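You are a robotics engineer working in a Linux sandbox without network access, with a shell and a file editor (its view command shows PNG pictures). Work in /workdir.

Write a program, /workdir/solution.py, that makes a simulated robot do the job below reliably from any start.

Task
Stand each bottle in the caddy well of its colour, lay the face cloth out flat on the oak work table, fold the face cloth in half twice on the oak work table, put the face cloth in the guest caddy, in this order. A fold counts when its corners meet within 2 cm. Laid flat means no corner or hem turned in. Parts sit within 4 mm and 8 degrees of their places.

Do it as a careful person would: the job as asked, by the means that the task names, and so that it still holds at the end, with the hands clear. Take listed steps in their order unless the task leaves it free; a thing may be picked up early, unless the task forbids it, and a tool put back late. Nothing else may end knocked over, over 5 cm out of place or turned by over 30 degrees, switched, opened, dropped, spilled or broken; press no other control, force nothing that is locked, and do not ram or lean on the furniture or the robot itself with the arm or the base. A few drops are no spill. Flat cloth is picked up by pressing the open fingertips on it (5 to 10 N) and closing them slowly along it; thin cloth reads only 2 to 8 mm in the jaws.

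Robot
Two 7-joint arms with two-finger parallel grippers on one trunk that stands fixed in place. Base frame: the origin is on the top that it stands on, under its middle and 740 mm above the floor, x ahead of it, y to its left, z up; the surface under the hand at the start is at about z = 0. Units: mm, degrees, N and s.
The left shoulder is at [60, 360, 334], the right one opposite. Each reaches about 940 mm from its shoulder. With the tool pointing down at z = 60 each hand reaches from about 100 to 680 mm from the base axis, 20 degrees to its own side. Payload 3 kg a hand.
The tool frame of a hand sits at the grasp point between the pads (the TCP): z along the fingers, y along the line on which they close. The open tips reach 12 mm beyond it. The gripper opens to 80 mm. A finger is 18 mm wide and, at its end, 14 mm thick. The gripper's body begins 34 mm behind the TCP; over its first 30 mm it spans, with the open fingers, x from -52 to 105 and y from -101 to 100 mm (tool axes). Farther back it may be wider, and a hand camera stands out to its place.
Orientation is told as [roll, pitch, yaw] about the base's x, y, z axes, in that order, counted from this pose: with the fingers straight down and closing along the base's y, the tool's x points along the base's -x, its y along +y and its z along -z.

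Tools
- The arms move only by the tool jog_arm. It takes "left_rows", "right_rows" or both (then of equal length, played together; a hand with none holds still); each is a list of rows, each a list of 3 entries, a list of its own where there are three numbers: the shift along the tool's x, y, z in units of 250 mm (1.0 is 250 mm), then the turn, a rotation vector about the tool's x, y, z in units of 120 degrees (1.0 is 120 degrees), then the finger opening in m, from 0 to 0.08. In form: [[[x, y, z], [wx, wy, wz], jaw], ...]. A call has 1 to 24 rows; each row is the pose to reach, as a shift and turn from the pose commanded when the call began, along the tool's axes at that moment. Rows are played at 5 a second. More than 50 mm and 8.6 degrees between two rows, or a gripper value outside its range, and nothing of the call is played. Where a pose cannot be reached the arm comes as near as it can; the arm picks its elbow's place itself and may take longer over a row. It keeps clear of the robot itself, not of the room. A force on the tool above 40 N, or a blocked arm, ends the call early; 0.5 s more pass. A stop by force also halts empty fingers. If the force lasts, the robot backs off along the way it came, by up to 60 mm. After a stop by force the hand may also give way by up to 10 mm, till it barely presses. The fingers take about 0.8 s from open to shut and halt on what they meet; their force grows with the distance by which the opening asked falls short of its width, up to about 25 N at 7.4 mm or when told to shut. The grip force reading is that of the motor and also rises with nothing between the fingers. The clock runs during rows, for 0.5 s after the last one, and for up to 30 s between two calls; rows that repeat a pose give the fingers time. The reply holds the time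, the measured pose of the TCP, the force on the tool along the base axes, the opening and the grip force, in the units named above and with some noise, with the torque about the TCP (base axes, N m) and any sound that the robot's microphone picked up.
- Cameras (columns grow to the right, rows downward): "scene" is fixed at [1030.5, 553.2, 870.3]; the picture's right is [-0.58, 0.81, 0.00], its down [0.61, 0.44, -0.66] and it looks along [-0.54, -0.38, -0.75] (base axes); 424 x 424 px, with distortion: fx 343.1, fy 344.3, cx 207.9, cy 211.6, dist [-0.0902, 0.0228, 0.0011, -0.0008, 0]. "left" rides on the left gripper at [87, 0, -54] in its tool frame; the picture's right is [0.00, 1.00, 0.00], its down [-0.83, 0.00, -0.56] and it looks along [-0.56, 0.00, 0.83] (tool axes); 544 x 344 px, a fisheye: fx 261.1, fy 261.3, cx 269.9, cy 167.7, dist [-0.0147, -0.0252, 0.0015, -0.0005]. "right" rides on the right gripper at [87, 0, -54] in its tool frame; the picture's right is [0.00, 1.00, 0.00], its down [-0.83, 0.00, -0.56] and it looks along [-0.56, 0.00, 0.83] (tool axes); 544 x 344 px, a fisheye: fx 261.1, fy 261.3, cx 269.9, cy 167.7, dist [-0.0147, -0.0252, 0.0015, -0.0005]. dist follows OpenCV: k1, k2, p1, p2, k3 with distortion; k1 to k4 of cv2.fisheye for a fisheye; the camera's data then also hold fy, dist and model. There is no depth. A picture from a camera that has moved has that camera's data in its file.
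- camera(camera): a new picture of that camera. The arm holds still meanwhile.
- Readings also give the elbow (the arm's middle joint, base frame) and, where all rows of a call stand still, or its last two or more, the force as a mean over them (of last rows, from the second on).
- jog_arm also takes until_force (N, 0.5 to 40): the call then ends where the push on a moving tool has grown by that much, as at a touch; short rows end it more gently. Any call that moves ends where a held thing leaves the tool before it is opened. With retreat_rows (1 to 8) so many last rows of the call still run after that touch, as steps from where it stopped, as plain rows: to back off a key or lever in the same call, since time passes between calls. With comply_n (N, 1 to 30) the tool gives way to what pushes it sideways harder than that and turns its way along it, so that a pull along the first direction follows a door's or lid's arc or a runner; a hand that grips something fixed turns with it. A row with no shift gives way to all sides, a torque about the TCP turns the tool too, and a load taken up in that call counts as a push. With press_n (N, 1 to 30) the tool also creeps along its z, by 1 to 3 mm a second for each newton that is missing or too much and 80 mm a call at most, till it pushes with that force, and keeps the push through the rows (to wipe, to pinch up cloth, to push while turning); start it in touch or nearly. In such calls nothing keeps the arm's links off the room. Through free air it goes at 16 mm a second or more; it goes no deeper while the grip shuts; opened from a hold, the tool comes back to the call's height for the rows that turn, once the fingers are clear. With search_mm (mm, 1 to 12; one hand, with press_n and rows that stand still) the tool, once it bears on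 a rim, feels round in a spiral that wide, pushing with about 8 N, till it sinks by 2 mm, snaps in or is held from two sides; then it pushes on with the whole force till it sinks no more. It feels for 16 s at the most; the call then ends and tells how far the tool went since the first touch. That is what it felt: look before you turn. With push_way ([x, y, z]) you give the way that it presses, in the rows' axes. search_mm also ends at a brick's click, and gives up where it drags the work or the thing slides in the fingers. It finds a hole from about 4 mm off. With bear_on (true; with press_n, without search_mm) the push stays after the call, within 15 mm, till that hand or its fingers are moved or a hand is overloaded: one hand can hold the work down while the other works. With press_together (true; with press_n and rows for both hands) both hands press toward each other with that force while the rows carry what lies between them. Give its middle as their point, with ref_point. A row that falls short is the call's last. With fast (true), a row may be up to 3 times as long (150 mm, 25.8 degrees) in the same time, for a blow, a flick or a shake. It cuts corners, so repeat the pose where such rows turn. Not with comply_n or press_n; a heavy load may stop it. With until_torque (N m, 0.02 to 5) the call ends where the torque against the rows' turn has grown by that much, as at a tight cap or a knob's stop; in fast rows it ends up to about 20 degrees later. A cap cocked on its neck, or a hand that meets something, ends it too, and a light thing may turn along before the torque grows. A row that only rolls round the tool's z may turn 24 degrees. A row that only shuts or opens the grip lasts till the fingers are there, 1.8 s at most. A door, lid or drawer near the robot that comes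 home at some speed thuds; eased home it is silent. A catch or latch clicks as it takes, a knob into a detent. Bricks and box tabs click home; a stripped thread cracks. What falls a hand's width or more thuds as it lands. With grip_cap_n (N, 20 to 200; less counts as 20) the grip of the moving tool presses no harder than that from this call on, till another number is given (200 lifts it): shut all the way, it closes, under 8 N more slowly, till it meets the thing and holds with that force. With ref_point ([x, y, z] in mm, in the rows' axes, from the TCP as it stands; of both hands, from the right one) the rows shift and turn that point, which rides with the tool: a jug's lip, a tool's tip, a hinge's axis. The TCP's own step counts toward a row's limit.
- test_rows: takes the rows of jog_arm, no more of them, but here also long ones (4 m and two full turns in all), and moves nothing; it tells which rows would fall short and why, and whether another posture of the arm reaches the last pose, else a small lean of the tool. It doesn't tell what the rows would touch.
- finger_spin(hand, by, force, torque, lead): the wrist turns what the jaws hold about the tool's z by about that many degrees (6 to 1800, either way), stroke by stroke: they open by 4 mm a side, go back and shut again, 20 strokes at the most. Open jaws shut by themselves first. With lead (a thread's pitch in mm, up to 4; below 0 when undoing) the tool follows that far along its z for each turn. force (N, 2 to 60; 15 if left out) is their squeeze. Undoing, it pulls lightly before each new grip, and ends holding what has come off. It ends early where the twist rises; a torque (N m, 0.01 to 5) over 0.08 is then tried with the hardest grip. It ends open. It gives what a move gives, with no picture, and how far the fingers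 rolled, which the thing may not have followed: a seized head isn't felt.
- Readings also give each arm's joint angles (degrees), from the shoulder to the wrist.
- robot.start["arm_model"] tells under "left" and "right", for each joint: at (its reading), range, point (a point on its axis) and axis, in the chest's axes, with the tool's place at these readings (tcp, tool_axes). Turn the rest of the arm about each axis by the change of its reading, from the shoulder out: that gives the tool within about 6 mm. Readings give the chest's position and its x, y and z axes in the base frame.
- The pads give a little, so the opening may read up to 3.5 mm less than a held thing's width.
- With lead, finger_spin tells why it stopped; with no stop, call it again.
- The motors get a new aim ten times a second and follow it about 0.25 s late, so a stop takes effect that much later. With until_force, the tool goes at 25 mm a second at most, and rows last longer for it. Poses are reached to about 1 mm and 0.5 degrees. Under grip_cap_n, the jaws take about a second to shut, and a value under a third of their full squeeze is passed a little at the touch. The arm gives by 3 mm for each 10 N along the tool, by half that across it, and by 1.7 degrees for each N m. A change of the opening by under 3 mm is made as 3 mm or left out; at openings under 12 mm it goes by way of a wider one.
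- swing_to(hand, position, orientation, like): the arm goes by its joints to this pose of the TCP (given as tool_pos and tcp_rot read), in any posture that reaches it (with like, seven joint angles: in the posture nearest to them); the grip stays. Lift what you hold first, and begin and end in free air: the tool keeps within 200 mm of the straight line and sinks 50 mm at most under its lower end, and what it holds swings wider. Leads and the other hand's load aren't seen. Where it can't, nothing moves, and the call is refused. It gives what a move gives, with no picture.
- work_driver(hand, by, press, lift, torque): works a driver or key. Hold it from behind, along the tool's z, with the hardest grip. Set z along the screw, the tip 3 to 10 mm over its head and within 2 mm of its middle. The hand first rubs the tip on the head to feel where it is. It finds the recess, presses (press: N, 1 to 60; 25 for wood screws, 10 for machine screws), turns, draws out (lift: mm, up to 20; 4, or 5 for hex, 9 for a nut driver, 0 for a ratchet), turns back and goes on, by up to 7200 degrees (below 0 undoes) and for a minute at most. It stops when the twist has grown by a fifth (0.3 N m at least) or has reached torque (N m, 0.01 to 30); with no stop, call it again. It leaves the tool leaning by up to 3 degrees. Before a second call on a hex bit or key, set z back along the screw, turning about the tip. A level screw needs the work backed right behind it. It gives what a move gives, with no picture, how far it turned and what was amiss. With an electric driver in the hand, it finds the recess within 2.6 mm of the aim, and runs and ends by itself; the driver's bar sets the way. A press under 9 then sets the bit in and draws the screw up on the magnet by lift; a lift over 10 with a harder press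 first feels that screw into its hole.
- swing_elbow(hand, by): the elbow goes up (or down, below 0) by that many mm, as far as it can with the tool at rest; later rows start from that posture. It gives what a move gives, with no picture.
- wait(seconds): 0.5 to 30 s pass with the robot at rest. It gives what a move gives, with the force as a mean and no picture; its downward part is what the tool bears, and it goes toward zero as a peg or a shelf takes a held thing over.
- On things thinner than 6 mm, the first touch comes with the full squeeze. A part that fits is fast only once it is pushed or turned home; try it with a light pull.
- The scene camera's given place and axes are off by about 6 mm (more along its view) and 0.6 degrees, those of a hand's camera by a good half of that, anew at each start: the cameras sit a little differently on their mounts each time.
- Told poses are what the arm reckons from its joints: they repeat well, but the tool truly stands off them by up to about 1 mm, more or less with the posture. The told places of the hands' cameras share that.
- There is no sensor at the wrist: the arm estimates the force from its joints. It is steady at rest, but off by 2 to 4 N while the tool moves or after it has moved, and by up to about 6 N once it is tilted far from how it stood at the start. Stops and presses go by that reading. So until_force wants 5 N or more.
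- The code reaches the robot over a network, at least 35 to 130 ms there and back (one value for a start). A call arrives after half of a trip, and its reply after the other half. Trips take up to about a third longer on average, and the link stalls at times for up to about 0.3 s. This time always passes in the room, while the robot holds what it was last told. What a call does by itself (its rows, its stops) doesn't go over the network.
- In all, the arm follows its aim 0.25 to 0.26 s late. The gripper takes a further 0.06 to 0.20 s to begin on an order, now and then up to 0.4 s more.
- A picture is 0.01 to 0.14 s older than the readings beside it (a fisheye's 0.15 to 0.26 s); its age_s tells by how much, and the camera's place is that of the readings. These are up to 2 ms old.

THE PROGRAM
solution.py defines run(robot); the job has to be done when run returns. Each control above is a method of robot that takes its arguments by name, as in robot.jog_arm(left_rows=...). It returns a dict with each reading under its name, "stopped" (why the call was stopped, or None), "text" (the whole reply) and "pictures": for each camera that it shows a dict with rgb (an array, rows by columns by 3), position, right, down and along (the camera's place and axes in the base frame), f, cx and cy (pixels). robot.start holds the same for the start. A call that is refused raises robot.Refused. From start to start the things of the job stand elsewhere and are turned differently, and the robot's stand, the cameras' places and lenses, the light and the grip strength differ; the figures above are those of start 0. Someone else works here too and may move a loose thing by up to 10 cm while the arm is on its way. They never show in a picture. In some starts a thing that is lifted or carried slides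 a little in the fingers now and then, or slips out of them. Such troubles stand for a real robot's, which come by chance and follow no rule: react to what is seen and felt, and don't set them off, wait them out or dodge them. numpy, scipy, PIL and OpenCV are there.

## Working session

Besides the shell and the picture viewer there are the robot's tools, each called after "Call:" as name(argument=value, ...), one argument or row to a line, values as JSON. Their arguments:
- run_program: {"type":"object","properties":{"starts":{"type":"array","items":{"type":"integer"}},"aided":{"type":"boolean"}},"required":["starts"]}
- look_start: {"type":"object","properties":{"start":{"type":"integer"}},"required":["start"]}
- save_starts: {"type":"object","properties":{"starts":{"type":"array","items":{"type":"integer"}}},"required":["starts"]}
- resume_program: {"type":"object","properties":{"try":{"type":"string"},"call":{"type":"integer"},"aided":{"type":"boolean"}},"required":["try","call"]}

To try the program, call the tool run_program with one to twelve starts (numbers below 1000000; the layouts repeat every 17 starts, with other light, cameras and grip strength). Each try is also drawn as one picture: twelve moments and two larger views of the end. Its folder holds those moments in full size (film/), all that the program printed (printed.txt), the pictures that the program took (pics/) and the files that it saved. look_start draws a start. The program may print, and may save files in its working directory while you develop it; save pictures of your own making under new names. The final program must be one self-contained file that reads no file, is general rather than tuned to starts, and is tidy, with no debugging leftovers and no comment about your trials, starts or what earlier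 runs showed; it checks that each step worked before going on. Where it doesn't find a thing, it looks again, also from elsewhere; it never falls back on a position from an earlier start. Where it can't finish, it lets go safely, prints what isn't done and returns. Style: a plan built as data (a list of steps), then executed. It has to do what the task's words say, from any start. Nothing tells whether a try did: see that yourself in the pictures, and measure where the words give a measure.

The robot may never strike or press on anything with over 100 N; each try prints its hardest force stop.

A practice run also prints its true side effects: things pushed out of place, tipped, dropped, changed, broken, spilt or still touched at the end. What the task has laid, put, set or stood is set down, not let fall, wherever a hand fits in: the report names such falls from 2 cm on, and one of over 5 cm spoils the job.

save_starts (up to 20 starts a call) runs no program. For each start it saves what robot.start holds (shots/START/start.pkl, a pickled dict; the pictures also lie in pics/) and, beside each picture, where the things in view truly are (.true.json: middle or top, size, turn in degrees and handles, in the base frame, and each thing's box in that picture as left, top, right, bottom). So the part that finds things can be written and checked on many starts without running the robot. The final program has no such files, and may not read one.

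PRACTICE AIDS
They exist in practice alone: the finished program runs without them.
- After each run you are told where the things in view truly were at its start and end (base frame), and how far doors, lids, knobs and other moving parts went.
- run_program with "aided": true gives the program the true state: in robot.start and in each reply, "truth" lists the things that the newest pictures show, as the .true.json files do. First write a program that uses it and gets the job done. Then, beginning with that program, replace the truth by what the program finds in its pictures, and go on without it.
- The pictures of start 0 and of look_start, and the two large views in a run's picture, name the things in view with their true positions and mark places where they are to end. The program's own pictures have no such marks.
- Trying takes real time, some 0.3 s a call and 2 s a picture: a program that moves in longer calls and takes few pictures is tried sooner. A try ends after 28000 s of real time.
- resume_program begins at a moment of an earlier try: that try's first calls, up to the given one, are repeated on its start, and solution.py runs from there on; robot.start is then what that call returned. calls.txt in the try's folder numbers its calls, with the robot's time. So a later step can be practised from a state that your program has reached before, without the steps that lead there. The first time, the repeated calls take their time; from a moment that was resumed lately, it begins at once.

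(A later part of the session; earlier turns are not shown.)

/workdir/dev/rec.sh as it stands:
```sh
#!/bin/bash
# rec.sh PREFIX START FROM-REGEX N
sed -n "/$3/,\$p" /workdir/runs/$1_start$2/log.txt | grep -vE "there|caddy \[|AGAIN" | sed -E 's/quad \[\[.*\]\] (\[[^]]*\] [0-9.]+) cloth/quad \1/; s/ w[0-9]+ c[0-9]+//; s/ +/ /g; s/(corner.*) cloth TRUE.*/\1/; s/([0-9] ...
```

Call:
run_program(
  starts=[336,337,338,339,340,341,342,343,345,346,348,349],
  aided=true,
)

```text
start 336: the program ran to its end; ended at 929 s after 384 calls; force stops 0; side effects: none; picture: runs/040_start336/film.png
truly, at the start (base frame, mm): after sun bottle middle [303.0, 277.0, 44.0], turned -84.0 degrees; bath foam bottle middle [415.0, 186.0, 44.0], turned -75.0 degrees; hand wash bottle middle [357.0, 299.0, 44.0], turned 132.0 degrees; bath salts bottle middle [339.0, 162.0, 37.0], turned -57.0 degrees; shampoo bottle middle [359.0, 232.0, 44.0], turned -48.0 degrees; face cloth middle [356.0, -128.0, 12.0], its own corners [[411.0, -14.0, 3.0], [327.0, 40.0, 3.0], [266.0, -241.0, 10.0], [384.0, -296.0, 3.0]], 43% lying open; oak work table top [303.0, -100.0, 0.0], turned -90.0 degrees; guest caddy top [290.0, -425.0, 5.0], turned -90.0 degrees; toiletries tray middle [359.0, 232.0, 6.0], turned -72.0 degrees
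truly, at the end (base frame, mm): after sun bottle middle [446.0, -338.0, 44.0], turned -84.0 degrees; bath foam bottle middle [446.0, -381.0, 44.0], turned -76.0 degrees; hand wash bottle middle [445.0, -426.0, 44.0], turned 132.0 degrees; bath salts bottle middle [447.0, -470.0, 37.0], turned -58.0 degrees; shampoo bottle middle [447.0, -513.0, 44.0], turned -48.0 degrees; face cloth middle [290.0, -420.0, 18.0], its own corners [[216.0, -352.0, 8.0], [220.0, -354.0, 28.0], [219.0, -348.0, 18.0], [220.0, -347.0, 12.0]], 25% lying open; oak work table top [303.0, -100.0, 0.0], turned -90.0 degrees; guest caddy top [290.0, -425.0, 5.0], turned -90.0 degrees; guest caddy middle [328.0, -425.0, 14.0], turned -90.0 degrees; yellow t-shirt middle [591.0, -471.0, 32.0], its own corners (two of the hem, then the upper outer ends) [[512.0, -476.0, 1.0], [584.0, -467.0, 1.0], [640.0, -569.0, 1.0], [536.0, -394.0, 1.0]], the middle of its top edge [675.0, -493.0, 5.0], 20% lying open
lay the cloth out flat: it slipped out of the fingers
The job is done.

start 337: the program ran to its end; ended at 1350 s after 530 calls; force stops 0; side effects: none; picture: runs/040_start337/film.png
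truly, at the start (base frame, mm): after sun bottle middle [325.0, 373.0, 44.0], turned -96.0 degrees; bath foam bottle middle [416.0, 261.0, 44.0], turned -87.0 degrees; hand wash bottle middle [432.0, 456.0, 39.0], turned 152.0 degrees; bath salts bottle middle [337.0, 253.0, 37.0], turned -69.0 degrees; shampoo bottle middle [371.0, 317.0, 44.0], turned -60.0 degrees; face cloth middle [378.0, -9.0, 12.0], its own corners [[415.0, 112.0, 3.0], [324.0, 153.0, 3.0], [307.0, -135.0, 10.0], [432.0, -171.0, 3.0]], 43% lying open; oak work table top [303.0, 0.0, 0.0], turned -90.0 degrees; toiletries tray middle [371.0, 317.0, 6.0], turned -84.0 degrees
truly, at the end (base frame, mm): after sun bottle middle [446.0, -237.0, 44.0], turned -131.0 degrees; bath foam bottle middle [446.0, -281.0, 44.0], turned -87.0 degrees; hand wash bottle middle [446.0, -324.0, 44.0], turned 105.0 degrees; bath salts bottle middle [447.0, -369.0, 37.0], turned -70.0 degrees; shampoo bottle middle [447.0, -413.0, 44.0], turned -60.0 degrees; face cloth middle [289.0, -332.0, 19.0], its own corners [[216.0, -264.0, 8.0], [220.0, -261.0, 12.0], [212.0, -273.0, 20.0], [212.0, -270.0, 32.0]], 26% lying open; oak work table top [303.0, 0.0, 0.0], turned -90.0 degrees; guest caddy top [291.0, -325.0, 5.0], turned -90.0 degrees; yellow t-shirt middle [591.0, -371.0, 32.0], its own corners (two of the hem, then the upper outer ends) [[512.0, -375.0, 1.0], [584.0, -367.0, 1.0], [640.0, -469.0, 1.0], [536.0, -294.0, 1.0]], the middle of its top edge [675.0, -393.0, 5.0], 20% lying open; guest caddy middle [328.0, -325.0, 14.0], turned -90.0 degrees; toiletries tray middle [377.0, 305.0, 6.0], turned -86.0 degrees
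lay the cloth out flat: it slipped out of the fingers
lay the cloth out flat: it slipped out of the fingers
lay the cloth out flat: the fingers closed on nothing
The job is done.

start 338: the program ran to its end; ended at 452 s after 210 calls; force stops 0; side effects: none; picture: runs/040_start338/film.png
truly, at the start (base frame, mm): after sun bottle middle [313.0, 275.0, 44.0], turned -102.0 degrees; bath foam bottle middle [393.0, 155.0, 44.0], turned -93.0 degrees; hand wash bottle middle [354.0, 347.0, 39.0], turned 39.0 degrees; bath salts bottle middle [313.0, 155.0, 37.0], turned -75.0 degrees; shampoo bottle middle [353.0, 215.0, 44.0], turned -66.0 degrees; face cloth middle [345.0, -77.0, 12.0], its own corners [[398.0, 38.0, 3.0], [313.0, 91.0, 3.0], [257.0, -191.0, 10.0], [376.0, -245.0, 3.0]], 42% lying open; oak work table top [303.0, -100.0, 0.0], turned -90.0 degrees; guest caddy top [291.0, -425.0, 5.0], turned -90.0 degrees; toiletries tray middle [353.0, 215.0, 6.0], turned -90.0 degrees; yellow t-shirt middle [591.0, -471.0, 32.0], its own corners (two of the hem, then the upper outer ends) [[512.0, -475.0, 1.0], [584.0, -467.0, 1.0], [640.0, -569.0, 1.0], [536.0, -394.0, 1.0]], the middle of its top edge [675.0, -493.0, 5.0], 20% lying open
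truly, at the end (base frame, mm): after sun bottle middle [447.0, -338.0, 44.0], turned -102.0 degrees; bath foam bottle middle [446.0, -382.0, 44.0], turned -93.0 degrees; hand wash bottle middle [447.0, -425.0, 44.0], turned 39.0 degrees; bath salts bottle middle [447.0, -470.0, 37.0], turned -75.0 degrees; shampoo bottle middle [447.0, -513.0, 44.0], turned -65.0 degrees; face cloth middle [290.0, -426.0, 19.0], its own corners [[213.0, -361.0, 12.0], [223.0, -359.0, 8.0], [212.0, -361.0, 23.0], [219.0, -355.0, 20.0]], 27% lying open; oak work table top [303.0, -100.0, 0.0], turned -90.0 degrees; guest caddy top [291.0, -425.0, 5.0], turned -90.0 degrees; guest caddy middle [328.0, -425.0, 14.0], turned -90.0 degrees; yellow t-shirt middle [591.0, -471.0, 32.0], its own corners (two of the hem, then the upper outer ends) [[512.0, -475.0, 1.0], [584.0, -467.0, 1.0], [640.0, -569.0, 1.0], [536.0, -394.0, 1.0]], the middle of its top edge [675.0, -493.0, 5.0], 20% lying open
fold the cloth in half: it slipped out of the fingers
The job is done.

start 339: the program ran to its end; ended at 1186 s after 478 calls; force stops 0; side effects: none; picture: runs/040_start339/film.png
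truly, at the start (base frame, mm): after sun bottle middle [306.0, 375.0, 44.0], turned -101.0 degrees; bath foam bottle middle [388.0, 257.0, 44.0], turned -92.0 degrees; hand wash bottle middle [454.0, 372.0, 39.0], turned -108.0 degrees; bath salts bottle middle [308.0, 255.0, 37.0], turned -74.0 degrees; shampoo bottle middle [347.0, 316.0, 44.0], turned -65.0 degrees; face cloth middle [375.0, -4.0, 12.0], its own corners [[428.0, 111.0, 3.0], [343.0, 164.0, 3.0], [288.0, -119.0, 10.0], [407.0, -172.0, 3.0]], 42% lying open; oak work table top [303.0, 0.0, 0.0], turned -90.0 degrees; guest caddy top [290.0, -325.0, 5.0], turned -90.0 degrees; toiletries tray middle [347.0, 316.0, 6.0], turned -89.0 degrees; yellow t-shirt middle [591.0, -371.0, 32.0], its own corners (two of the hem, then the upper outer ends) [[512.0, -376.0, 1.0], [584.0, -367.0, 1.0], [640.0, -469.0, 1.0], [536.0, -294.0, 1.0]], the middle of its top edge [675.0, -393.0, 5.0], 20% lying open; guest caddy middle [328.0, -325.0, 14.0], turned -90.0 degrees
truly, at the end (base frame, mm): after sun bottle middle [446.0, -237.0, 44.0], turned -101.0 degrees; bath foam bottle middle [446.0, -282.0, 44.0], turned -92.0 degrees; hand wash bottle middle [446.0, -324.0, 44.0], turned -135.0 degrees; bath salts bottle middle [446.0, -369.0, 37.0], turned -74.0 degrees; shampoo bottle middle [447.0, -413.0, 44.0], turned -64.0 degrees; face cloth middle [291.0, -331.0, 18.0], its own corners [[222.0, -255.0, 8.0], [231.0, -250.0, 12.0], [227.0, -253.0, 18.0], [222.0, -259.0, 33.0]], 25% lying open; oak work table top [303.0, 0.0, 0.0], turned -90.0 degrees; guest caddy top [290.0, -325.0, 5.0], turned -90.0 degrees; yellow t-shirt middle [591.0, -371.0, 32.0], its own corners (two of the hem, then the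 upper outer ends) [[512.0, -376.0, 1.0], [584.0, -367.0, 1.0], [640.0, -469.0, 1.0], [536.0, -294.0, 1.0]], the middle of its top edge [675.0, -393.0, 5.0], 20% lying open; guest caddy middle [328.0, -325.0, 14.0], turned -90.0 degrees; toiletries tray middle [347.0, 316.0, 6.0], turned -89.0 degrees
stand bottle 5 of 5 in its well: it slipped out of the fingers
fold it in half again: it slipped out of the fingers
The job is done.

start 340: the program ran to its end; ended at 397 s after 205 calls; force stops 0; side effects: none; picture: runs/040_start340/film.png
truly, at the start (base frame, mm): after sun bottle middle [363.0, 375.0, 44.0], turned -102.0 degrees; bath foam bottle middle [443.0, 255.0, 44.0], turned -93.0 degrees; hand wash bottle middle [504.0, 411.0, 39.0], turned 60.0 degrees; bath salts bottle middle [363.0, 255.0, 37.0], turned -75.0 degrees; shampoo bottle middle [403.0, 315.0, 44.0], turned -66.0 degrees; face cloth middle [416.0, -17.0, 12.0], its own corners [[471.0, 97.0, 3.0], [387.0, 151.0, 3.0], [327.0, -130.0, 10.0], [445.0, -185.0, 3.0]], 43% lying open; oak work table top [353.0, 0.0, 0.0], turned -90.0 degrees; guest caddy top [341.0, -325.0, 5.0], turned -90.0 degrees; toiletries tray middle [403.0, 315.0, 6.0], turned -90.0 degrees; yellow t-shirt middle [641.0, -371.0, 32.0], its own corners (two of the hem, then the upper outer ends) [[562.0, -375.0, 1.0], [634.0, -367.0, 1.0], [690.0, -469.0, 1.0], [586.0, -294.0, 1.0]], the middle of its top edge [725.0, -393.0, 5.0], 20% lying open
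truly, at the end (base frame, mm): after sun bottle middle [496.0, -237.0, 44.0], turned -135.0 degrees; bath foam bottle middle [496.0, -281.0, 44.0], turned -93.0 degrees; hand wash bottle middle [497.0, -325.0, 44.0], turned 22.0 degrees; bath salts bottle middle [496.0, -369.0, 37.0], turned -75.0 degrees; shampoo bottle middle [497.0, -413.0, 44.0], turned -66.0 degrees; face cloth middle [335.0, -323.0, 19.0], its own corners [[265.0, -240.0, 8.0], [268.0, -248.0, 17.0], [272.0, -253.0, 22.0], [263.0, -265.0, 26.0]], 26% lying open; oak work table top [353.0, 0.0, 0.0], turned -90.0 degrees; guest caddy top [341.0, -325.0, 5.0], turned -90.0 degrees; guest caddy middle [378.0, -325.0, 14.0], turned -90.0 degrees; yellow t-shirt middle [641.0, -371.0, 32.0], its own corners (two of the hem, then the upper outer ends) [[562.0, -375.0, 1.0], [634.0, -367.0, 1.0], [690.0, -469.0, 1.0], [586.0, -294.0, 1.0]], the middle of its top edge [725.0, -393.0, 5.0], 20% lying open; toiletries tray middle [403.0, 315.0, 6.0], turned -90.0 degrees
put it in the caddy: it slipped out of the fingers
The job is done.

start 341: the program ran to its end; ended at 884 s after 386 calls; force stops 0; side effects: none; picture: runs/040_start341/film.png
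truly, at the start (base frame, mm): after sun bottle middle [333.0, 292.0, 44.0], turned -104.0 degrees; bath foam bottle middle [408.0, 169.0, 44.0], turned -95.0 degrees; hand wash bottle middle [413.0, 289.0, 44.0], turned -86.0 degrees; bath salts bottle middle [328.0, 172.0, 37.0], turned -77.0 degrees; shampoo bottle middle [371.0, 231.0, 44.0], turned -68.0 degrees; face cloth middle [306.0, -154.0, 14.0], its own corners [[365.0, -41.0, 3.0], [281.0, 13.0, 3.0], [215.0, -264.0, 11.0], [313.0, -313.0, 35.0]], 41% lying open; oak work table top [303.0, -100.0, 0.0], turned -90.0 degrees; guest caddy top [291.0, -425.0, 5.0], turned -90.0 degrees; toiletries tray middle [371.0, 231.0, 6.0], turned -92.0 degrees; yellow t-shirt middle [591.0, -471.0, 32.0], its own corners (two of the hem, then the upper outer ends) [[512.0, -475.0, 1.0], [584.0, -467.0, 1.0], [640.0, -569.0, 1.0], [536.0, -394.0, 1.0]], the middle of its top edge [675.0, -493.0, 5.0], 20% lying open
truly, at the end (base frame, mm): after sun bottle middle [447.0, -337.0, 44.0], turned -104.0 degrees; bath foam bottle middle [447.0, -380.0, 44.0], turned 69.0 degrees; hand wash bottle middle [447.0, -425.0, 44.0], turned -87.0 degrees; bath salts bottle middle [447.0, -469.0, 37.0], turned -78.0 degrees; shampoo bottle middle [447.0, -513.0, 44.0], turned -69.0 degrees; face cloth middle [291.0, -418.0, 19.0], its own corners [[227.0, -336.0, 8.0], [230.0, -335.0, 16.0], [223.0, -352.0, 21.0], [219.0, -358.0, 27.0]], 25% lying open; oak work table top [303.0, -100.0, 0.0], turned -90.0 degrees; guest caddy top [291.0, -425.0, 5.0], turned -90.0 degrees; guest caddy middle [328.0, -425.0, 14.0], turned -90.0 degrees; yellow t-shirt middle [591.0, -471.0, 32.0], its own corners (two of the hem, then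 the upper outer ends) [[512.0, -475.0, 1.0], [584.0, -467.0, 1.0], [640.0, -569.0, 1.0], [536.0, -394.0, 1.0]], the middle of its top edge [675.0, -493.0, 5.0], 20% lying open
stand bottle 2 of 5 in its well: it slipped out of the fingers
lay the cloth out flat: a hand was stopped on its way
lay the cloth out flat: a hand was stopped on its way
lay the cloth out flat: a hand was stopped on its way
lay the cloth out flat: a hand was stopped on its way
lay the cloth out flat: a hand was stopped on its way
lay the cloth out flat: a hand was stopped on its way
lay the cloth out flat: a hand was stopped on its way
lay the cloth out flat: a hand was stopped on its way
lay the cloth out flat: a hand was stopped on its way
lay the cloth out flat: a hand was stopped on its way
lay the cloth out flat: a hand was stopped on its way
lay the cloth out flat: a hand was stopped on its way
lay the cloth out flat: a hand was stopped on its way
lay the cloth out flat: a hand was stopped on its way
lay the cloth out flat: a hand was stopped on its way
lay the cloth out flat: a hand was stopped on its way
lay the cloth out flat: a hand was stopped on its way
lay the cloth out flat: a hand was stopped on its way
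lay the cloth out flat: a hand was stopped on its way
lay the cloth out flat: a hand was stopped on its way
lay the cloth out flat: a hand was stopped on its way
lay the cloth out flat: a hand was stopped on its way
Stopped: no success with: lay the cloth out flat. Not done: lay the cloth out flat; fold the cloth in half; fold it in half again; slide it beside the caddy; put it in the caddy; take the hands clear.

start 342: the program ran to its end; ended at 569 s after 266 calls; force stops 0; side effects: none; picture: runs/040_start342/film.png
truly, at the start (base frame, mm): after sun bottle middle [377.0, 324.0, 44.0], turned -103.0 degrees; bath foam bottle middle [455.0, 202.0, 44.0], turned -94.0 degrees; hand wash bottle middle [481.0, 394.0, 39.0], turned -160.0 degrees; bath salts bottle middle [375.0, 204.0, 37.0], turned -76.0 degrees; shampoo bottle middle [416.0, 263.0, 44.0], turned -67.0 degrees; face cloth middle [364.0, -104.0, 14.0], its own corners [[428.0, 6.0, 3.0], [347.0, 65.0, 3.0], [267.0, -209.0, 11.0], [363.0, -264.0, 36.0]], 42% lying open; oak work table top [353.0, -50.0, 0.0], turned -90.0 degrees; guest caddy top [341.0, -375.0, 5.0], turned -90.0 degrees; toiletries tray middle [416.0, 263.0, 6.0], turned -91.0 degrees; guest caddy middle [378.0, -375.0, 14.0], turned -90.0 degrees; yellow t-shirt middle [641.0, -421.0, 32.0], its own corners (two of the hem, then the upper outer ends) [[562.0, -425.0, 1.0], [634.0, -417.0, 1.0], [690.0, -519.0, 1.0], [586.0, -344.0, 1.0]], the middle of its top edge [725.0, -443.0, 5.0], 20% lying open
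truly, at the end (base frame, mm): after sun bottle middle [496.0, -287.0, 44.0], turned -103.0 degrees; bath foam bottle middle [497.0, -331.0, 44.0], turned -94.0 degrees; hand wash bottle middle [496.0, -375.0, 44.0], turned 163.0 degrees; bath salts bottle middle [496.0, -419.0, 37.0], turned -76.0 degrees; shampoo bottle middle [497.0, -463.0, 44.0], turned -67.0 degrees; face cloth middle [343.0, -372.0, 19.0], its own corners [[270.0, -292.0, 11.0], [280.0, -302.0, 8.0], [281.0, -299.0, 28.0], [281.0, -293.0, 21.0]], 26% lying open; oak work table top [353.0, -50.0, 0.0], turned -90.0 degrees; guest caddy top [341.0, -375.0, 5.0], turned -90.0 degrees; guest caddy middle [378.0, -375.0, 14.0], turned -90.0 degrees; yellow t-shirt middle [641.0, -421.0, 32.0], its own corners (two of the hem, then the upper outer ends) [[562.0, -425.0, 1.0], [634.0, -417.0, 1.0], [690.0, -519.0, 1.0], [586.0, -344.0, 1.0]], the middle of its top edge [725.0, -443.0, 5.0], 20% lying open
lay the cloth out flat: it slipped out of the fingers
lay the cloth out flat: the fingers closed on nothing
The job is done.

start 343: the program ran to its end; ended at 721 s after 332 calls; force stops 0; side effects: none; picture: runs/040_start343/film.png
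truly, at the start (base frame, mm): after sun bottle middle [311.0, 320.0, 44.0], turned -100.0 degrees; bath foam bottle middle [396.0, 204.0, 44.0], turned -91.0 degrees; hand wash bottle middle [405.0, 411.0, 39.0], turned -153.0 degrees; bath salts bottle middle [316.0, 200.0, 37.0], turned -73.0 degrees; shampoo bottle middle [354.0, 262.0, 44.0], turned -64.0 degrees; face cloth middle [315.0, -39.0, 12.0], its own corners [[377.0, 72.0, 3.0], [297.0, 131.0, 3.0], [218.0, -146.0, 10.0], [332.0, -209.0, 3.0]], 42% lying open; oak work table top [303.0, -50.0, 0.0], turned -90.0 degrees; guest caddy top [291.0, -375.0, 5.0], turned -90.0 degrees; toiletries tray middle [354.0, 262.0, 6.0], turned -88.0 degrees; yellow t-shirt middle [591.0, -421.0, 32.0], its own corners (two of the hem, then the upper outer ends) [[512.0, -425.0, 1.0], [584.0, -417.0, 1.0], [640.0, -519.0, 1.0], [536.0, -344.0, 1.0]], the middle of its top edge [675.0, -443.0, 5.0], 20% lying open
truly, at the end (base frame, mm): after sun bottle middle [446.0, -287.0, 44.0], turned -92.0 degrees; bath foam bottle middle [445.0, -330.0, 44.0], turned -91.0 degrees; hand wash bottle middle [446.0, -375.0, 44.0], turned 167.0 degrees; bath salts bottle middle [446.0, -419.0, 37.0], turned -72.0 degrees; shampoo bottle middle [447.0, -463.0, 44.0], turned -64.0 degrees; face cloth middle [296.0, -370.0, 20.0], its own corners [[222.0, -305.0, 14.0], [228.0, -305.0, 8.0], [226.0, -305.0, 24.0], [232.0, -300.0, 21.0]], 25% lying open; oak work table top [303.0, -50.0, 0.0], turned -90.0 degrees; guest caddy top [291.0, -375.0, 5.0], turned -90.0 degrees; guest caddy middle [328.0, -375.0, 14.0], turned -90.0 degrees; yellow t-shirt middle [591.0, -421.0, 32.0], its own corners (two of the hem, then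 the upper outer ends) [[512.0, -425.0, 1.0], [584.0, -417.0, 1.0], [640.0, -519.0, 1.0], [536.0, -344.0, 1.0]], the middle of its top edge [675.0, -443.0, 5.0], 20% lying open
stand bottle 4 of 5 in its well: it slipped out of the fingers
stand bottle 4 of 5 in its well: the orange bottle is out of reach
lay the cloth out flat: it slipped out of the fingers
The job is done.

start 345: the program ran to its end; ended at 882 s after 377 calls; force stops 0; side effects: none; picture: runs/040_start345/film.png
truly, at the start (base frame, mm): after sun bottle middle [370.0, 324.0, 44.0], turned -102.0 degrees; bath foam bottle middle [451.0, 205.0, 44.0], turned -93.0 degrees; hand wash bottle middle [440.0, 419.0, 39.0], turned 127.0 degrees; bath salts bottle middle [371.0, 204.0, 37.0], turned -75.0 degrees; shampoo bottle middle [411.0, 265.0, 44.0], turned -66.0 degrees; face cloth middle [344.0, -18.0, 12.0], its own corners [[411.0, 89.0, 3.0], [333.0, 152.0, 3.0], [242.0, -121.0, 10.0], [354.0, -189.0, 3.0]], 43% lying open; oak work table top [353.0, -50.0, 0.0], turned -90.0 degrees; guest caddy top [341.0, -375.0, 5.0], turned -90.0 degrees; toiletries tray middle [411.0, 265.0, 6.0], turned -90.0 degrees; guest caddy middle [378.0, -375.0, 14.0], turned -90.0 degrees; yellow t-shirt middle [641.0, -421.0, 32.0], its own corners (two of the hem, then the upper outer ends) [[562.0, -425.0, 1.0], [634.0, -417.0, 1.0], [690.0, -519.0, 1.0], [586.0, -344.0, 1.0]], the middle of its top edge [725.0, -443.0, 5.0], 20% lying open
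truly, at the end (base frame, mm): after sun bottle middle [497.0, -287.0, 44.0], turned -102.0 degrees; bath foam bottle middle [497.0, -332.0, 44.0], turned -93.0 degrees; hand wash bottle middle [496.0, -374.0, 44.0], turned 83.0 degrees; bath salts bottle middle [496.0, -419.0, 37.0], turned -74.0 degrees; shampoo bottle middle [496.0, -464.0, 44.0], turned -65.0 degrees; face cloth middle [342.0, -367.0, 19.0], its own corners [[263.0, -297.0, 26.0], [273.0, -293.0, 22.0], [276.0, -296.0, 14.0], [270.0, -308.0, 9.0]], 24% lying open; oak work table top [353.0, -50.0, 0.0], turned -90.0 degrees; guest caddy top [341.0, -375.0, 5.0], turned -90.0 degrees; guest caddy middle [378.0, -375.0, 14.0], turned -90.0 degrees; yellow t-shirt middle [641.0, -421.0, 32.0], its own corners (two of the hem, then the upper outer ends) [[562.0, -425.0, 1.0], [634.0, -417.0, 1.0], [690.0, -519.0, 1.0], [586.0, -344.0, 1.0]], the middle of its top edge [725.0, -443.0, 5.0], 20% lying open
fold it in half again: it slipped out of the fingers
lay the cloth out flat: the fingers closed on nothing
The job is done.

start 346: the program ran to its end; ended at 427 s after 235 calls; force stops 0; side effects: none; picture: runs/040_start346/film.png
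truly, at the start (base frame, mm): after sun bottle middle [363.0, 325.0, 44.0], turned -102.0 degrees; bath foam bottle middle [443.0, 205.0, 44.0], turned -93.0 degrees; hand wash bottle middle [492.0, 422.0, 39.0], turned -167.0 degrees; bath salts bottle middle [363.0, 205.0, 37.0], turned -75.0 degrees; shampoo bottle middle [403.0, 265.0, 44.0], turned -66.0 degrees; face cloth middle [376.0, -90.0, 12.0], its own corners [[428.0, 26.0, 3.0], [343.0, 78.0, 3.0], [289.0, -205.0, 10.0], [402.0, -256.0, 6.0]], 42% lying open; oak work table top [353.0, -50.0, 0.0], turned -90.0 degrees; guest caddy top [340.0, -375.0, 5.0], turned -90.0 degrees; toiletries tray middle [403.0, 265.0, 6.0], turned -90.0 degrees; guest caddy middle [378.0, -375.0, 14.0], turned -90.0 degrees; yellow t-shirt middle [641.0, -421.0, 32.0], its own corners (two of the hem, then the upper outer ends) [[562.0, -425.0, 1.0], [634.0, -417.0, 1.0], [690.0, -519.0, 1.0], [586.0, -344.0, 1.0]], the middle of its top edge [725.0, -443.0, 5.0], 20% lying open; clock case tray middle [553.0, -140.0, -180.0], turned -90.0 degrees
truly, at the end (base frame, mm): after sun bottle middle [557.0, -108.0, 39.0], turned 90.0 degrees; bath foam bottle middle [553.0, 35.0, 14.0], turned -66.0 degrees; hand wash bottle middle [492.0, 422.0, 39.0], turned -167.0 degrees; bath salts bottle middle [496.0, -419.0, 37.0], turned -75.0 degrees; shampoo bottle middle [496.0, -463.0, 44.0], turned -65.0 degrees; face cloth middle [376.0, -90.0, 12.0], its own corners [[428.0, 26.0, 3.0], [343.0, 78.0, 3.0], [289.0, -205.0, 10.0], [402.0, -256.0, 6.0]], 42% lying open; oak work table top [353.0, -50.0, 0.0], turned -90.0 degrees; guest caddy top [341.0, -375.0, 5.0], turned -90.0 degrees; guest caddy middle [378.0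, -375.0, 14.0], turned -90.0 degrees; yellow t-shirt middle [641.0, -421.0, 32.0], its own corners (two of the hem, then the upper outer ends) [[562.0, -425.0, 1.0], [634.0, -417.0, 1.0], [690.0, -519.0, 1.0], [586.0, -344.0, 1.0]], the middle of its top edge [725.0, -443.0, 5.0], 20% lying open
stand bottle 2 of 5 in its well: it slipped out of the fingers
stand bottle 2 of 5 in its well: it slipped out of the fingers
stand bottle 2 of 5 in its well: it slipped out of the fingers
stand bottle 3 of 5 in its well: it slipped out of the fingers
stand bottle 3 of 5 in its well: it slipped out of the fingers
stand bottle 3 of 5 in its well: it slipped out of the fingers
Stopped: no success with: stand bottle 3 of 5 in its well. Not done: stand bottle 3 of 5 in its well; stand bottle 4 of 5 in its well; stand bottle 5 of 5 in its well; look over the wells; find the cloth; lay the cloth out flat; fold the cloth in half; fold it in half again; slide it beside the caddy; put it in the caddy; take the hands clear.

start 348: the program ran to its end; ended at 426 s after 206 calls; force stops 0; side effects: none; picture: runs/040_start348/film.png
truly, at the start (base frame, mm): after sun bottle middle [381.0, 284.0, 44.0], turned -106.0 degrees; bath foam bottle middle [452.0, 158.0, 44.0], turned -97.0 degrees; hand wash bottle middle [438.0, 284.0, 44.0], turned 102.0 degrees; bath salts bottle middle [373.0, 164.0, 37.0], turned -79.0 degrees; shampoo bottle middle [417.0, 221.0, 44.0], turned -70.0 degrees; face cloth middle [378.0, -86.0, 12.0], its own corners [[429.0, 29.0, 3.0], [344.0, 81.0, 4.0], [292.0, -203.0, 10.0], [412.0, -254.0, 3.0]], 43% lying open; oak work table top [353.0, -100.0, 0.0], turned -90.0 degrees; yellow t-shirt middle [641.0, -471.0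, 32.0], its own corners (two of the hem, then the upper outer ends) [[562.0, -475.0, 1.0], [634.0, -467.0, 1.0], [690.0, -569.0, 1.0], [586.0, -394.0, 1.0]], the middle of its top edge [725.0, -493.0, 5.0], 20% lying open; toiletries tray middle [417.0, 221.0, 6.0], turned -94.0 degrees
truly, at the end (base frame, mm): after sun bottle middle [496.0, -338.0, 44.0], turned -66.0 degrees; bath foam bottle middle [497.0, -381.0, 44.0], turned -98.0 degrees; hand wash bottle middle [496.0, -425.0, 44.0], turned 102.0 degrees; bath salts bottle middle [497.0, -469.0, 37.0], turned -80.0 degrees; shampoo bottle middle [496.0, -513.0, 44.0], turned -70.0 degrees; face cloth middle [344.0, -429.0, 18.0], its own corners [[278.0, -354.0, 8.0], [279.0, -353.0, 14.0], [278.0, -346.0, 18.0], [276.0, -360.0, 27.0]], 28% lying open; oak work table top [353.0, -100.0, 0.0], turned -90.0 degrees; guest caddy top [341.0, -425.0, 5.0], turned -90.0 degrees; guest caddy middle [378.0, -425.0, 14.0], turned -90.0 degrees; yellow t-shirt middle [641.0, -471.0, 32.0], its own corners (two of the hem, then the upper outer ends) [[562.0, -475.0, 1.0], [634.0, -467.0, 1.0], [690.0, -569.0, 1.0], [586.0, -394.0, 1.0]], the middle of its top edge [725.0, -493.0, 5.0], 20% lying open
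lay the cloth out flat: it slipped out of the fingers
The job is done.

start 349: the program ran to its end; ended at 820 s after 347 calls; force stops 0; side effects: none; picture: runs/040_start349/film.png
truly, at the start (base frame, mm): after sun bottle middle [313.0, 275.0, 44.0], turned -102.0 degrees; bath foam bottle middle [393.0, 155.0, 44.0], turned -93.0 degrees; hand wash bottle middle [454.0, 292.0, 39.0], turned 46.0 degrees; bath salts bottle middle [313.0, 155.0, 37.0], turned -75.0 degrees; shampoo bottle middle [353.0, 215.0, 44.0], turned -66.0 degrees; face cloth middle [322.0, -113.0, 12.0], its own corners [[381.0, -1.0, 3.0], [299.0, 56.0, 4.0], [228.0, -224.0, 10.0], [345.0, -283.0, 3.0]], 43% lying open; oak work table top [303.0, -100.0, 0.0], turned -90.0 degrees; guest caddy top [291.0, -425.0, 5.0], turned -90.0 degrees; toiletries tray middle [353.0, 215.0, 6.0], turned -90.0 degrees; yellow t-shirt middle [591.0, -471.0, 32.0], its own corners (two of the hem, then the upper outer ends) [[512.0, -475.0, 1.0], [584.0, -467.0, 1.0], [640.0, -569.0, 1.0], [536.0, -394.0, 1.0]], the middle of its top edge [675.0, -493.0, 5.0], 20% lying open
truly, at the end (base frame, mm): after sun bottle middle [447.0, -337.0, 44.0], turned -102.0 degrees; bath foam bottle middle [447.0, -381.0, 44.0], turned -100.0 degrees; hand wash bottle middle [446.0, -424.0, 44.0], turned 46.0 degrees; bath salts bottle middle [447.0, -469.0, 37.0], turned -76.0 degrees; shampoo bottle middle [446.0, -513.0, 44.0], turned -66.0 degrees; face cloth middle [293.0, -423.0, 18.0], its own corners [[216.0, -347.0, 19.0], [220.0, -354.0, 13.0], [223.0, -356.0, 8.0], [225.0, -359.0, 30.0]], 25% lying open; oak work table top [303.0, -100.0, 0.0], turned -90.0 degrees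; guest caddy top [291.0, -425.0, 5.0], turned -90.0 degrees; guest caddy middle [328.0, -425.0, 14.0], turned -90.0 degrees; yellow t-shirt middle [591.0, -471.0, 32.0], its own corners (two of the hem, then the upper outer ends) [[512.0, -475.0, 1.0], [584.0, -467.0, 1.0], [640.0, -569.0, 1.0], [536.0, -394.0, 1.0]], the middle of its top edge [675.0, -493.0, 5.0], 20% lying open
stand bottle 2 of 5 in its well: it slipped out of the fingers
lay the cloth out flat: it slipped out of the fingers
lay the cloth out flat: the fingers closed on nothing
The job is done.
```

```bash
cd /workdir; sed -E 's/ w[0-9]+ c[0-9]+//; s/ +/ /g; s/([0-9])\.[0-9]{2}([] ])/\1\2/g; s/jog_arm //; s/\. / /g' runs/040_start346/log.txt | grep -v "^.*\] well\|caddy \[" | cut -c1-200 | tail -n +8
```

```text
[43s p8] held pink 0 [ 0 -0 -0] -0.1 TRUE [497.0, -379.0] 106.0 tilt 0
[52s p8] down -0 
[54s p9] stands pink 1.0 [ 0 -0 0 ] 0 TRUE [496.0, -419.0] 5.0 tilt 0
[59s p10] hover blue right [ 0 0 90.] 0 [443 204 43] [0 0 1.] TRUE [443.0, 205.0] 5.0 tilt 0
[66s p10] ! ['stopped in row 4 (right hand): the held thing left the tool; the commanded pose is now the measured one'] 
[66s p10] SETBACK stand bottle 2 of 5 in its well it slipped out of the fingers 
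[68s p10] AGAIN stand bottle 2 of 5 in its well 
[72s p11] survey blue [(np.float64(0.7), array([445., 210.])), (np.float64(0.47), array([440., 200.])), (np.float64(0.37), array([445., 215.]))] TRUE [442.0, 206.0] 5.0 tilt 0
[77s p12] hover blue right [ 0 0 90.] 0 [442 205 43] [0 0 1.] TRUE [442.0, 206.0] 5.0 tilt 0
[87s p12] ! ['stopped in row 4 (right hand): the held thing left the tool; the commanded pose is now the measured one'] 
[87s p12] SETBACK stand bottle 2 of 5 in its well it slipped out of the fingers 
[89s p12] AGAIN stand bottle 2 of 5 in its well 
[93s p13] survey blue [(np.float64(0.67), array([440., 210.])), (np.float64(0.48), array([440., 200.])), (np.float64(0.32), array([445., 220.]))] TRUE [440.0, 206.0] 5.0 tilt 0
[98s p14] hover blue right [ 0 0 90.] 0 [441 205 43] [0 0 1.] TRUE [440.0, 206.0] 5.0 tilt 0
[108s p14] ! ['stopped in row 12 (right hand): the held thing left the tool; the commanded pose is now the measured one'] 
[108s p14] SETBACK stand bottle 2 of 5 in its well it slipped out of the fingers 
[110s p14] AGAIN stand bottle 2 of 5 in its well 
[114s p15] survey blue [(np.float64(0.53), array([495., 0.])), (np.float64(0.41), array([490., -5.])), (np.float64(0.5), array([495., 20.]))] TRUE [498.0, 19.0] -1.0 tilt 90
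[119s p16] hover blue right [ 0 0 90.] 0 [498 19 12] [0 0 0] TRUE [498.0, 19.0] -1.0 tilt 90
[122s p17] hover blue right [ 0 0 67] 0 [499 18 13] [0 0 0 ] TRUE [498.0, 19.0] -1.0 tilt 90
[128s p17] set down blue [558 48 15 0 0 24] TRUE [498.0, 18.0] -1.0 tilt 90
[137s p17] AGAIN stand bottle 2 of 5 in its well 
[140s p18] hover purple right [ 0 0 90.] 0 [404 264 43] [0 0 1.] TRUE [403.0, 265.0] 5.0 tilt 0
[153s p19] held purple 1.0 [-0 0 -1] 0.3 TRUE [498.0, -423.0] 101.0 tilt 1
[161s p19] down 0 
[164s p20] stands purple 0 [ 0 -0 0 ] 0 TRUE [496.0, -463.0] 5.0 tilt 0
[169s p21] hover orange right [ 0 0 90.] 0 [364 324.9 43] [0 0 1.] TRUE [363.0, 325.0] 5.0 tilt 0
[183s p22] held orange 1.0 [-0 -0 -1] 0.0 TRUE [494.0, -248.0] 102.0 tilt 0
[183s p22] set down orange [ 552 -108 50.5 0 0 27] TRUE [494.0, -248.0] 102.0 tilt 0
[194s p23] AGAIN stand bottle 3 of 5 in its well 
[200s p24] hover orange right [ 0 0 90.] 1.0 [ 553 -107 38] [0 0 1.] TRUE [552.0, -107.0] 0.0 tilt 0
[210s p25] held orange 1.0 [-0 -0.3 -2.1] 0.4 TRUE [496.0, -248.0] 98.0 tilt 1
[210s p25] set down orange [ 552 -108 54 0 0.4 27] TRUE [496.0, -248.0] 98.0 tilt 1
[213s p25] ! ['stopped in row 13 (right hand): the held thing left the tool; the commanded pose is now the measured one'] 
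[213s p25] SETBACK stand bottle 3 of 5 in its well it slipped out of the fingers 
[216s p25] AGAIN stand bottle 3 of 5 in its well 
[218s p26] survey orange [(np.float64(0.36), array([ 535., -110.])), (np.float64(0.21), array([ 520., -100.])), (np.float64(0.55), array([ 510., -115.]))] TRUE [511.0, -116.0] -5.0 tilt 90
[222s p27] hover orange right [ 0 -22 15.] 0 [ 509 -116 17] [-0 -0 0] TRUE [511.0, -116.0] -5.0 tilt 90
[231s p27] set down orange [ 552 -108 47 0 67.9 192] TRUE [511.0, -117.0] -5.0 tilt 90
[233s p27] ! ['stopped in row 5 (right hand): the held thing left the tool; the commanded pose is now the measured one'] 
[233s p27] SETBACK stand bottle 3 of 5 in its well it slipped out of the fingers 
[234s p27] AGAIN stand bottle 3 of 5 in its well 
[237s p28] survey orange [(np.float64(0.45), array([ 445., -145.])), (np.float64(0.37), array([ 445., -140.])), (np.float64(0.42), array([ 470., -150.]))] TRUE [468.0, -155.0] 0.0 tilt 90
[242s p29] survey orange [(0.0, None), (0.0, None), (0.0, None)] TRUE [468.0, -155.0] 0.0 tilt 90
[249s p30] survey orange [(np.float64(0.39), array([ 440., -135.])), (np.float64(0.26), array([ 435., -100.])), (np.float64(0.49), array([ 460., -135.]))] TRUE [468.0, -155.0] 0.0 tilt 90
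[256s p31] hover orange right [ 0 0 -30.] 0 [ 467 -154 15.3 ] [-0 0 0] TRUE [468.0, -155.0] 0.0 tilt 90
[258s p32] hover orange right [ 0 0 -19] 0 [ 465 -153 17] [ 0 -0 -0] TRUE [468.0, -155.0] 0.0 tilt 90
[265s p33] hover orange right [ 0 0 161] 0 [ 470 -155 16] [ 0 -0 0] TRUE [468.0, -155.0] 0.0 tilt 90
[271s p33] set down orange [ 552 -108 19 0 -0.3 192] TRUE [468.0, -155.0] -1.0 tilt 90
[279s p33] AGAIN stand bottle 3 of 5 in its well 
[280s p34] hover orange right [ 0 -22 -167] 1.0 [ 541 -104 16] [0 0.2 0] TRUE [539.0, -104.0] -5.0 tilt 90
[290s p34] set down orange [ 552 -108 47 0 67.9 192] TRUE [539.0, -105.0] -5.0 tilt 90
[301s p34] AGAIN stand bottle 3 of 5 in its well 
[305s p35] hover orange right [ 0 0 90.] 0 [ 557 -106 38] [0 0 1.] TRUE [556.0, -107.0] 0.0 tilt 0
[314s p36] held orange 1.0 [-0 -0 -0] 0.1 TRUE [497.0, -249.0] 99.0 tilt 0
[314s p36] set down orange [ 552 -108 55.6 0 0.1 27] TRUE [497.0, -249.0] 99.0 tilt 0
[325s p37] AGAIN stand bottle 3 of 5 in its well 
[330s p38] hover orange right [ 0 0 90.] 1.0 [ 552 -107 38] [0 0 1.] TRUE [551.0, -107.0] 0.0 tilt 0
[342s p39] held orange 0 [ 0 -0 -0] -0.1 TRUE [495.0, -247.0] 99.0 tilt 0
[342s p39] set down orange [ 552 -108 56 0 -0.1 27] TRUE [495.0, -247.0] 99.0 tilt 0
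[353s p40] AGAIN stand bottle 3 of 5 in its well 
[358s p41] hover orange right [ 0 0 90.] 0 [ 552 -109 39] [0 0 1.] TRUE [552.0, -108.0] 0.0 tilt 0
[365s p41] ! ['stopped in row 5 (right hand): the held thing left the tool; the commanded pose is now the measured one'] 
[365s p41] SETBACK stand bottle 3 of 5 in its well it slipped out of the fingers 
[366s p41] AGAIN stand bottle 3 of 5 in its well 
[370s p42] survey orange [(np.float64(0.55), array([ 575., -115.])), (np.float64(0.43), array([ 565., -110.])), (np.float64(0.49), array([ 595., -120.]))] TRUE [596.0, -119.0] -5.0 tilt 90
[376s p43] hover orange right [ 0 0 90.] 0 [ 596 -119 13] [ 0 -0 -0 ] TRUE [596.0, -119.0] -5.0 tilt 90
[380s p44] hover orange right [ 0 -22 167] 1.0 [ 598 -120 16] [ 0 -0 0] TRUE [596.0, -119.0] -5.0 tilt 90
[389s p44] set down orange [ 558 -108 47.7 0 68 191] TRUE [596.0, -120.0] -5.0 tilt 90
[400s p44] AGAIN stand bottle 3 of 5 in its well 
[404s p45] hover orange right [ 0 0 90.] 0 [ 563 -108 39] [0 0 1.] TRUE [563.0, -107.0] 0.0 tilt 0
[415s p46] held orange 1.0 [ 0 -0.1 16] 0.1 TRUE [496.0, -248.0] 82.0 tilt 1
[415s p46] set down orange [ 558 -108 71 0 0.1 26] TRUE [496.0, -248.0] 82.0 tilt 1
[427s p47] AGAIN stand bottle 3 of 5 in its well 
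```

```bash
cd /workdir; dev/rec.sh 040 341 FAULT 16 230; dev/rec.sh 040 340 FAULT 16 200
```

```text
[427s p43] FAULT ('caddy',0, (),0) 
[432s p45] BESIDE [3. 1. 8.] [ -4. -16. 13.] [ -8. -22. 19.] 25 | False 
[434s p46] quad [144 161 161 168] 16 TRUE [[227,-336,8], [230,-335,16], [223,-352,21], [219,-358,27]] top 43.0 open 0.25
[434s p46] FOLD2 [3. 1. 8.] [ -4. -16. 13.] [ -8. -22. 19.] 25 | False 
[435s p47] quad [146 165 162 169] 17 TRUE [[227,-336,8], [230,-335,16], [223,-352,21], [219,-358,27]] top 43.0 open 0.25
[435s p47] FOLD1 [3. 1. 8.] [ 4. 6. -6.] | False 
[436s p48] quad [148 166.1 164 171.2 ] 17 TRUE [[227,-336,8], [230,-335,16], [223,-352,21], [219,-358,27]] top 43.0 open 0.25
[436s p48] corner left [ 215.4 -358] -99 45
[446s p48] ! ["left hand out of reach, row 24 (row 24: the arm would meet the robot's body; short by 8.0 mm and 1.0 degrees)"] 
[446s p48] SETBACK lay the cloth out flat a hand was stopped on its way 
[457s p49] quad [147 166.3 164 171] 17 TRUE [[227,-336,8], [230,-335,16], [223,-352,21], [219,-358,27]] top 43.0 open 0.25
[457s p49] corner left [ 214 -360] -99 45
[468s p49] ! ['left hand out of reach, row 1 (row 1: the arm would meet the other arm; short by 40.0 mm and 4.0 degrees)'] 
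[468s p49] SETBACK lay the cloth out flat a hand was stopped on its way 
[480s p50] quad [148 166.3 164 171] 17 TRUE [[227,-336,8], [230,-335,16], [223,-352,21], [219,-358,27]] top 43.0 open 0.25
[480s p50] corner left [ 215 -360] -99.3 45
[359s p36] FAULT ('stow',1, ('right',),0.6) cloth TRUE [[266,-157,3], [268,-159,10], [274,-164,17], [266,-172,34]] top 51.0 open 0.24
[359s p36] SETBACK put it in the caddy it slipped out of the fingers 
[365s p38] quad [143 153 154.6 129] 12 TRUE [[266,-157,3], [268,-159,10], [274,-164,17], [266,-172,34]] top 51.0 open 0.24
[365s p38] STOWED [ 2. -2. 7.] [ 8. -7. 14.] [ 0. -15. 31.] 15 | False [ 1 93] mid [-7. 96.] bay [341.0,-325.0] top 51.0 
[370s p40] BESIDE [ 2. -2. 7.] [ 8. -7. 14.] [ 0. -15. 31.] 15 | True 
[370s p40] quad [144 147 156 137] 13 TRUE [[266,-157,3], [268,-159,10], [274,-164,17], [266,-172,34]] top 51.0 open 0.24
[380s p41] nip [(31.1,12.9)] 
[394s p43] quad [142.7 148 155 151] 8.2 TRUE [[265,-240,8], [268,-248,17], [272,-253,22], [263,-265,26]] top 44.0 open 0.26
[394s p43] STOWED [ 3. -8. 9.] [ 7. -13. 14.] [ -2. -25. 18.] 25 | True [-0. 4] mid [-6. 2.] bay [341.0,-325.0] top 44.0 
```

```bash
cd /workdir; grep -h "\] well\|\] caddy\|calib" runs/040_start346/log.txt | cut -c1-170; sed -n '/^def trace_well/,/^def calibrate/p' src/30_caddy.py; grep -h "\] well" runs/0{37,38,39,40}_*/log.txt | awk '{print $6, ($7=="None")}' | sort | uniq -c; python3 - <<'E'
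import cv2,numpy as np
a=[cv2.imread(f'/workdir/runs/040_start346/my_p{k:03d}.png') for k in (22,19)]
cv2.imwrite('/tmp/v.png',np.hstack([cv2.resize(x[:260,60:480],None,fx=1.7,fy=1.7,interpolation=cv2.INTER_CUBIC) for x in a]))
E
```

```text
[17s w30 c10 p5] calib [ 1.08  3.1  -2.09 -0.12 -0.08  0.01] Caddy(middle=array([ 496.98, -375.96]), yaw=np.float64(0.0026887752063475723), colours=['purple', 'pink', 'gr
[43s w81 c22 p8] well pink [-0.09  0.12] 0.95 TRUE [497.0, -379.0] 106.0 tilt 0
[153s w248 c83 p19] well purple [-0.12  0.08] 0.85 TRUE [498.0, -423.0] 101.0 tilt 1
[183s w296 c101 p22] well orange [0.11 0.17] 0.0 TRUE [494.0, -248.0] 102.0 tilt 0
[194s w315 c107 p23] caddy [-1.96  0.3 ] 0.0 
[210s w339 c116 p25] well orange [0.07 0.32] 0.01 TRUE [496.0, -248.0] 98.0 tilt 1
[314s w489 c174 p36] well orange [0.4  0.21] 0.0 TRUE [497.0, -249.0] 99.0 tilt 0
[325s w505 c180 p37] caddy [-1.67  0.01] 0.0 
[342s w528 c190 p39] well orange [0.2  0.34] 0.0 TRUE [495.0, -247.0] 99.0 tilt 0
[353s w546 c196 p40] caddy [-1.52  0.13] 0.0 
[415s w636 c229 p46] well orange [-0.02  0.04] 0.03 TRUE [496.0, -248.0] 82.0 tilt 1
[427s w653 c235 p47] caddy [-1.52  0.13] 0.0 
def trace_well(view, guess, slack=5.0):
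    """The centre of an empty well near `guess` and the pixels of its rim, or None."""
    ring = circle(48)
    light = view.log.mean(2)
    steps = np.arange(-slack, slack + 0.1, 1.0)
    centres = guess + np.stack(np.meshgrid(steps, steps), -1).reshape(-1, 1, 2)
    inner, outer = (view.at(light, at_height(centres + (WELL_RADIUS + d) * ring, WELL_TOP)) for d in (-1.5, 1.5))
    centre = centres[np.minimum(outer - inner, 0.6).mean(1).argmax(), 0]
    radii = WELL_RADIUS + np.arange(-3, 3.01, 0.25)
    spokes = at_height(centre + ring[:, None] * radii[:, None], WELL_TOP)
    index, rise = steepest(np.gradient(cv2.blur(view.at(view.rgb.mean(2), spokes), (3, 1)), axis=1))
    contrast = view.at(light, spokes[:, -3]) - view.at(light, spokes[:, 2])
    good = (contrast > 0.15) & (view.at(view.clear, spokes[:, -1]) > 0.9)
    if good.sum() < 30:
        return None
    rim = (centre + ring * (radii[0] + 0.25 * index)[:, None])[good]
    fit = least_squares(lambda c: np.linalg.norm(rim - c[:2], axis=1) - c[2], [*centre, WELL_RADIUS], loss="cauchy", f_scale=0.3)
    near = np.abs(fit.fun) < 0.8
    if near.sum() < 28 or abs(fit.x[2] - WELL_RADIUS) > 1.5:
        return None
    return fit.x[:2], view.project(at_height(rim[near], WELL_TOP))


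def calibrate(views, caddy):
     48 blue 0
     46 green 0
      3 green 1
     51 orange 0
      1 orange 1
     50 pink 0
     48 purple 0
```

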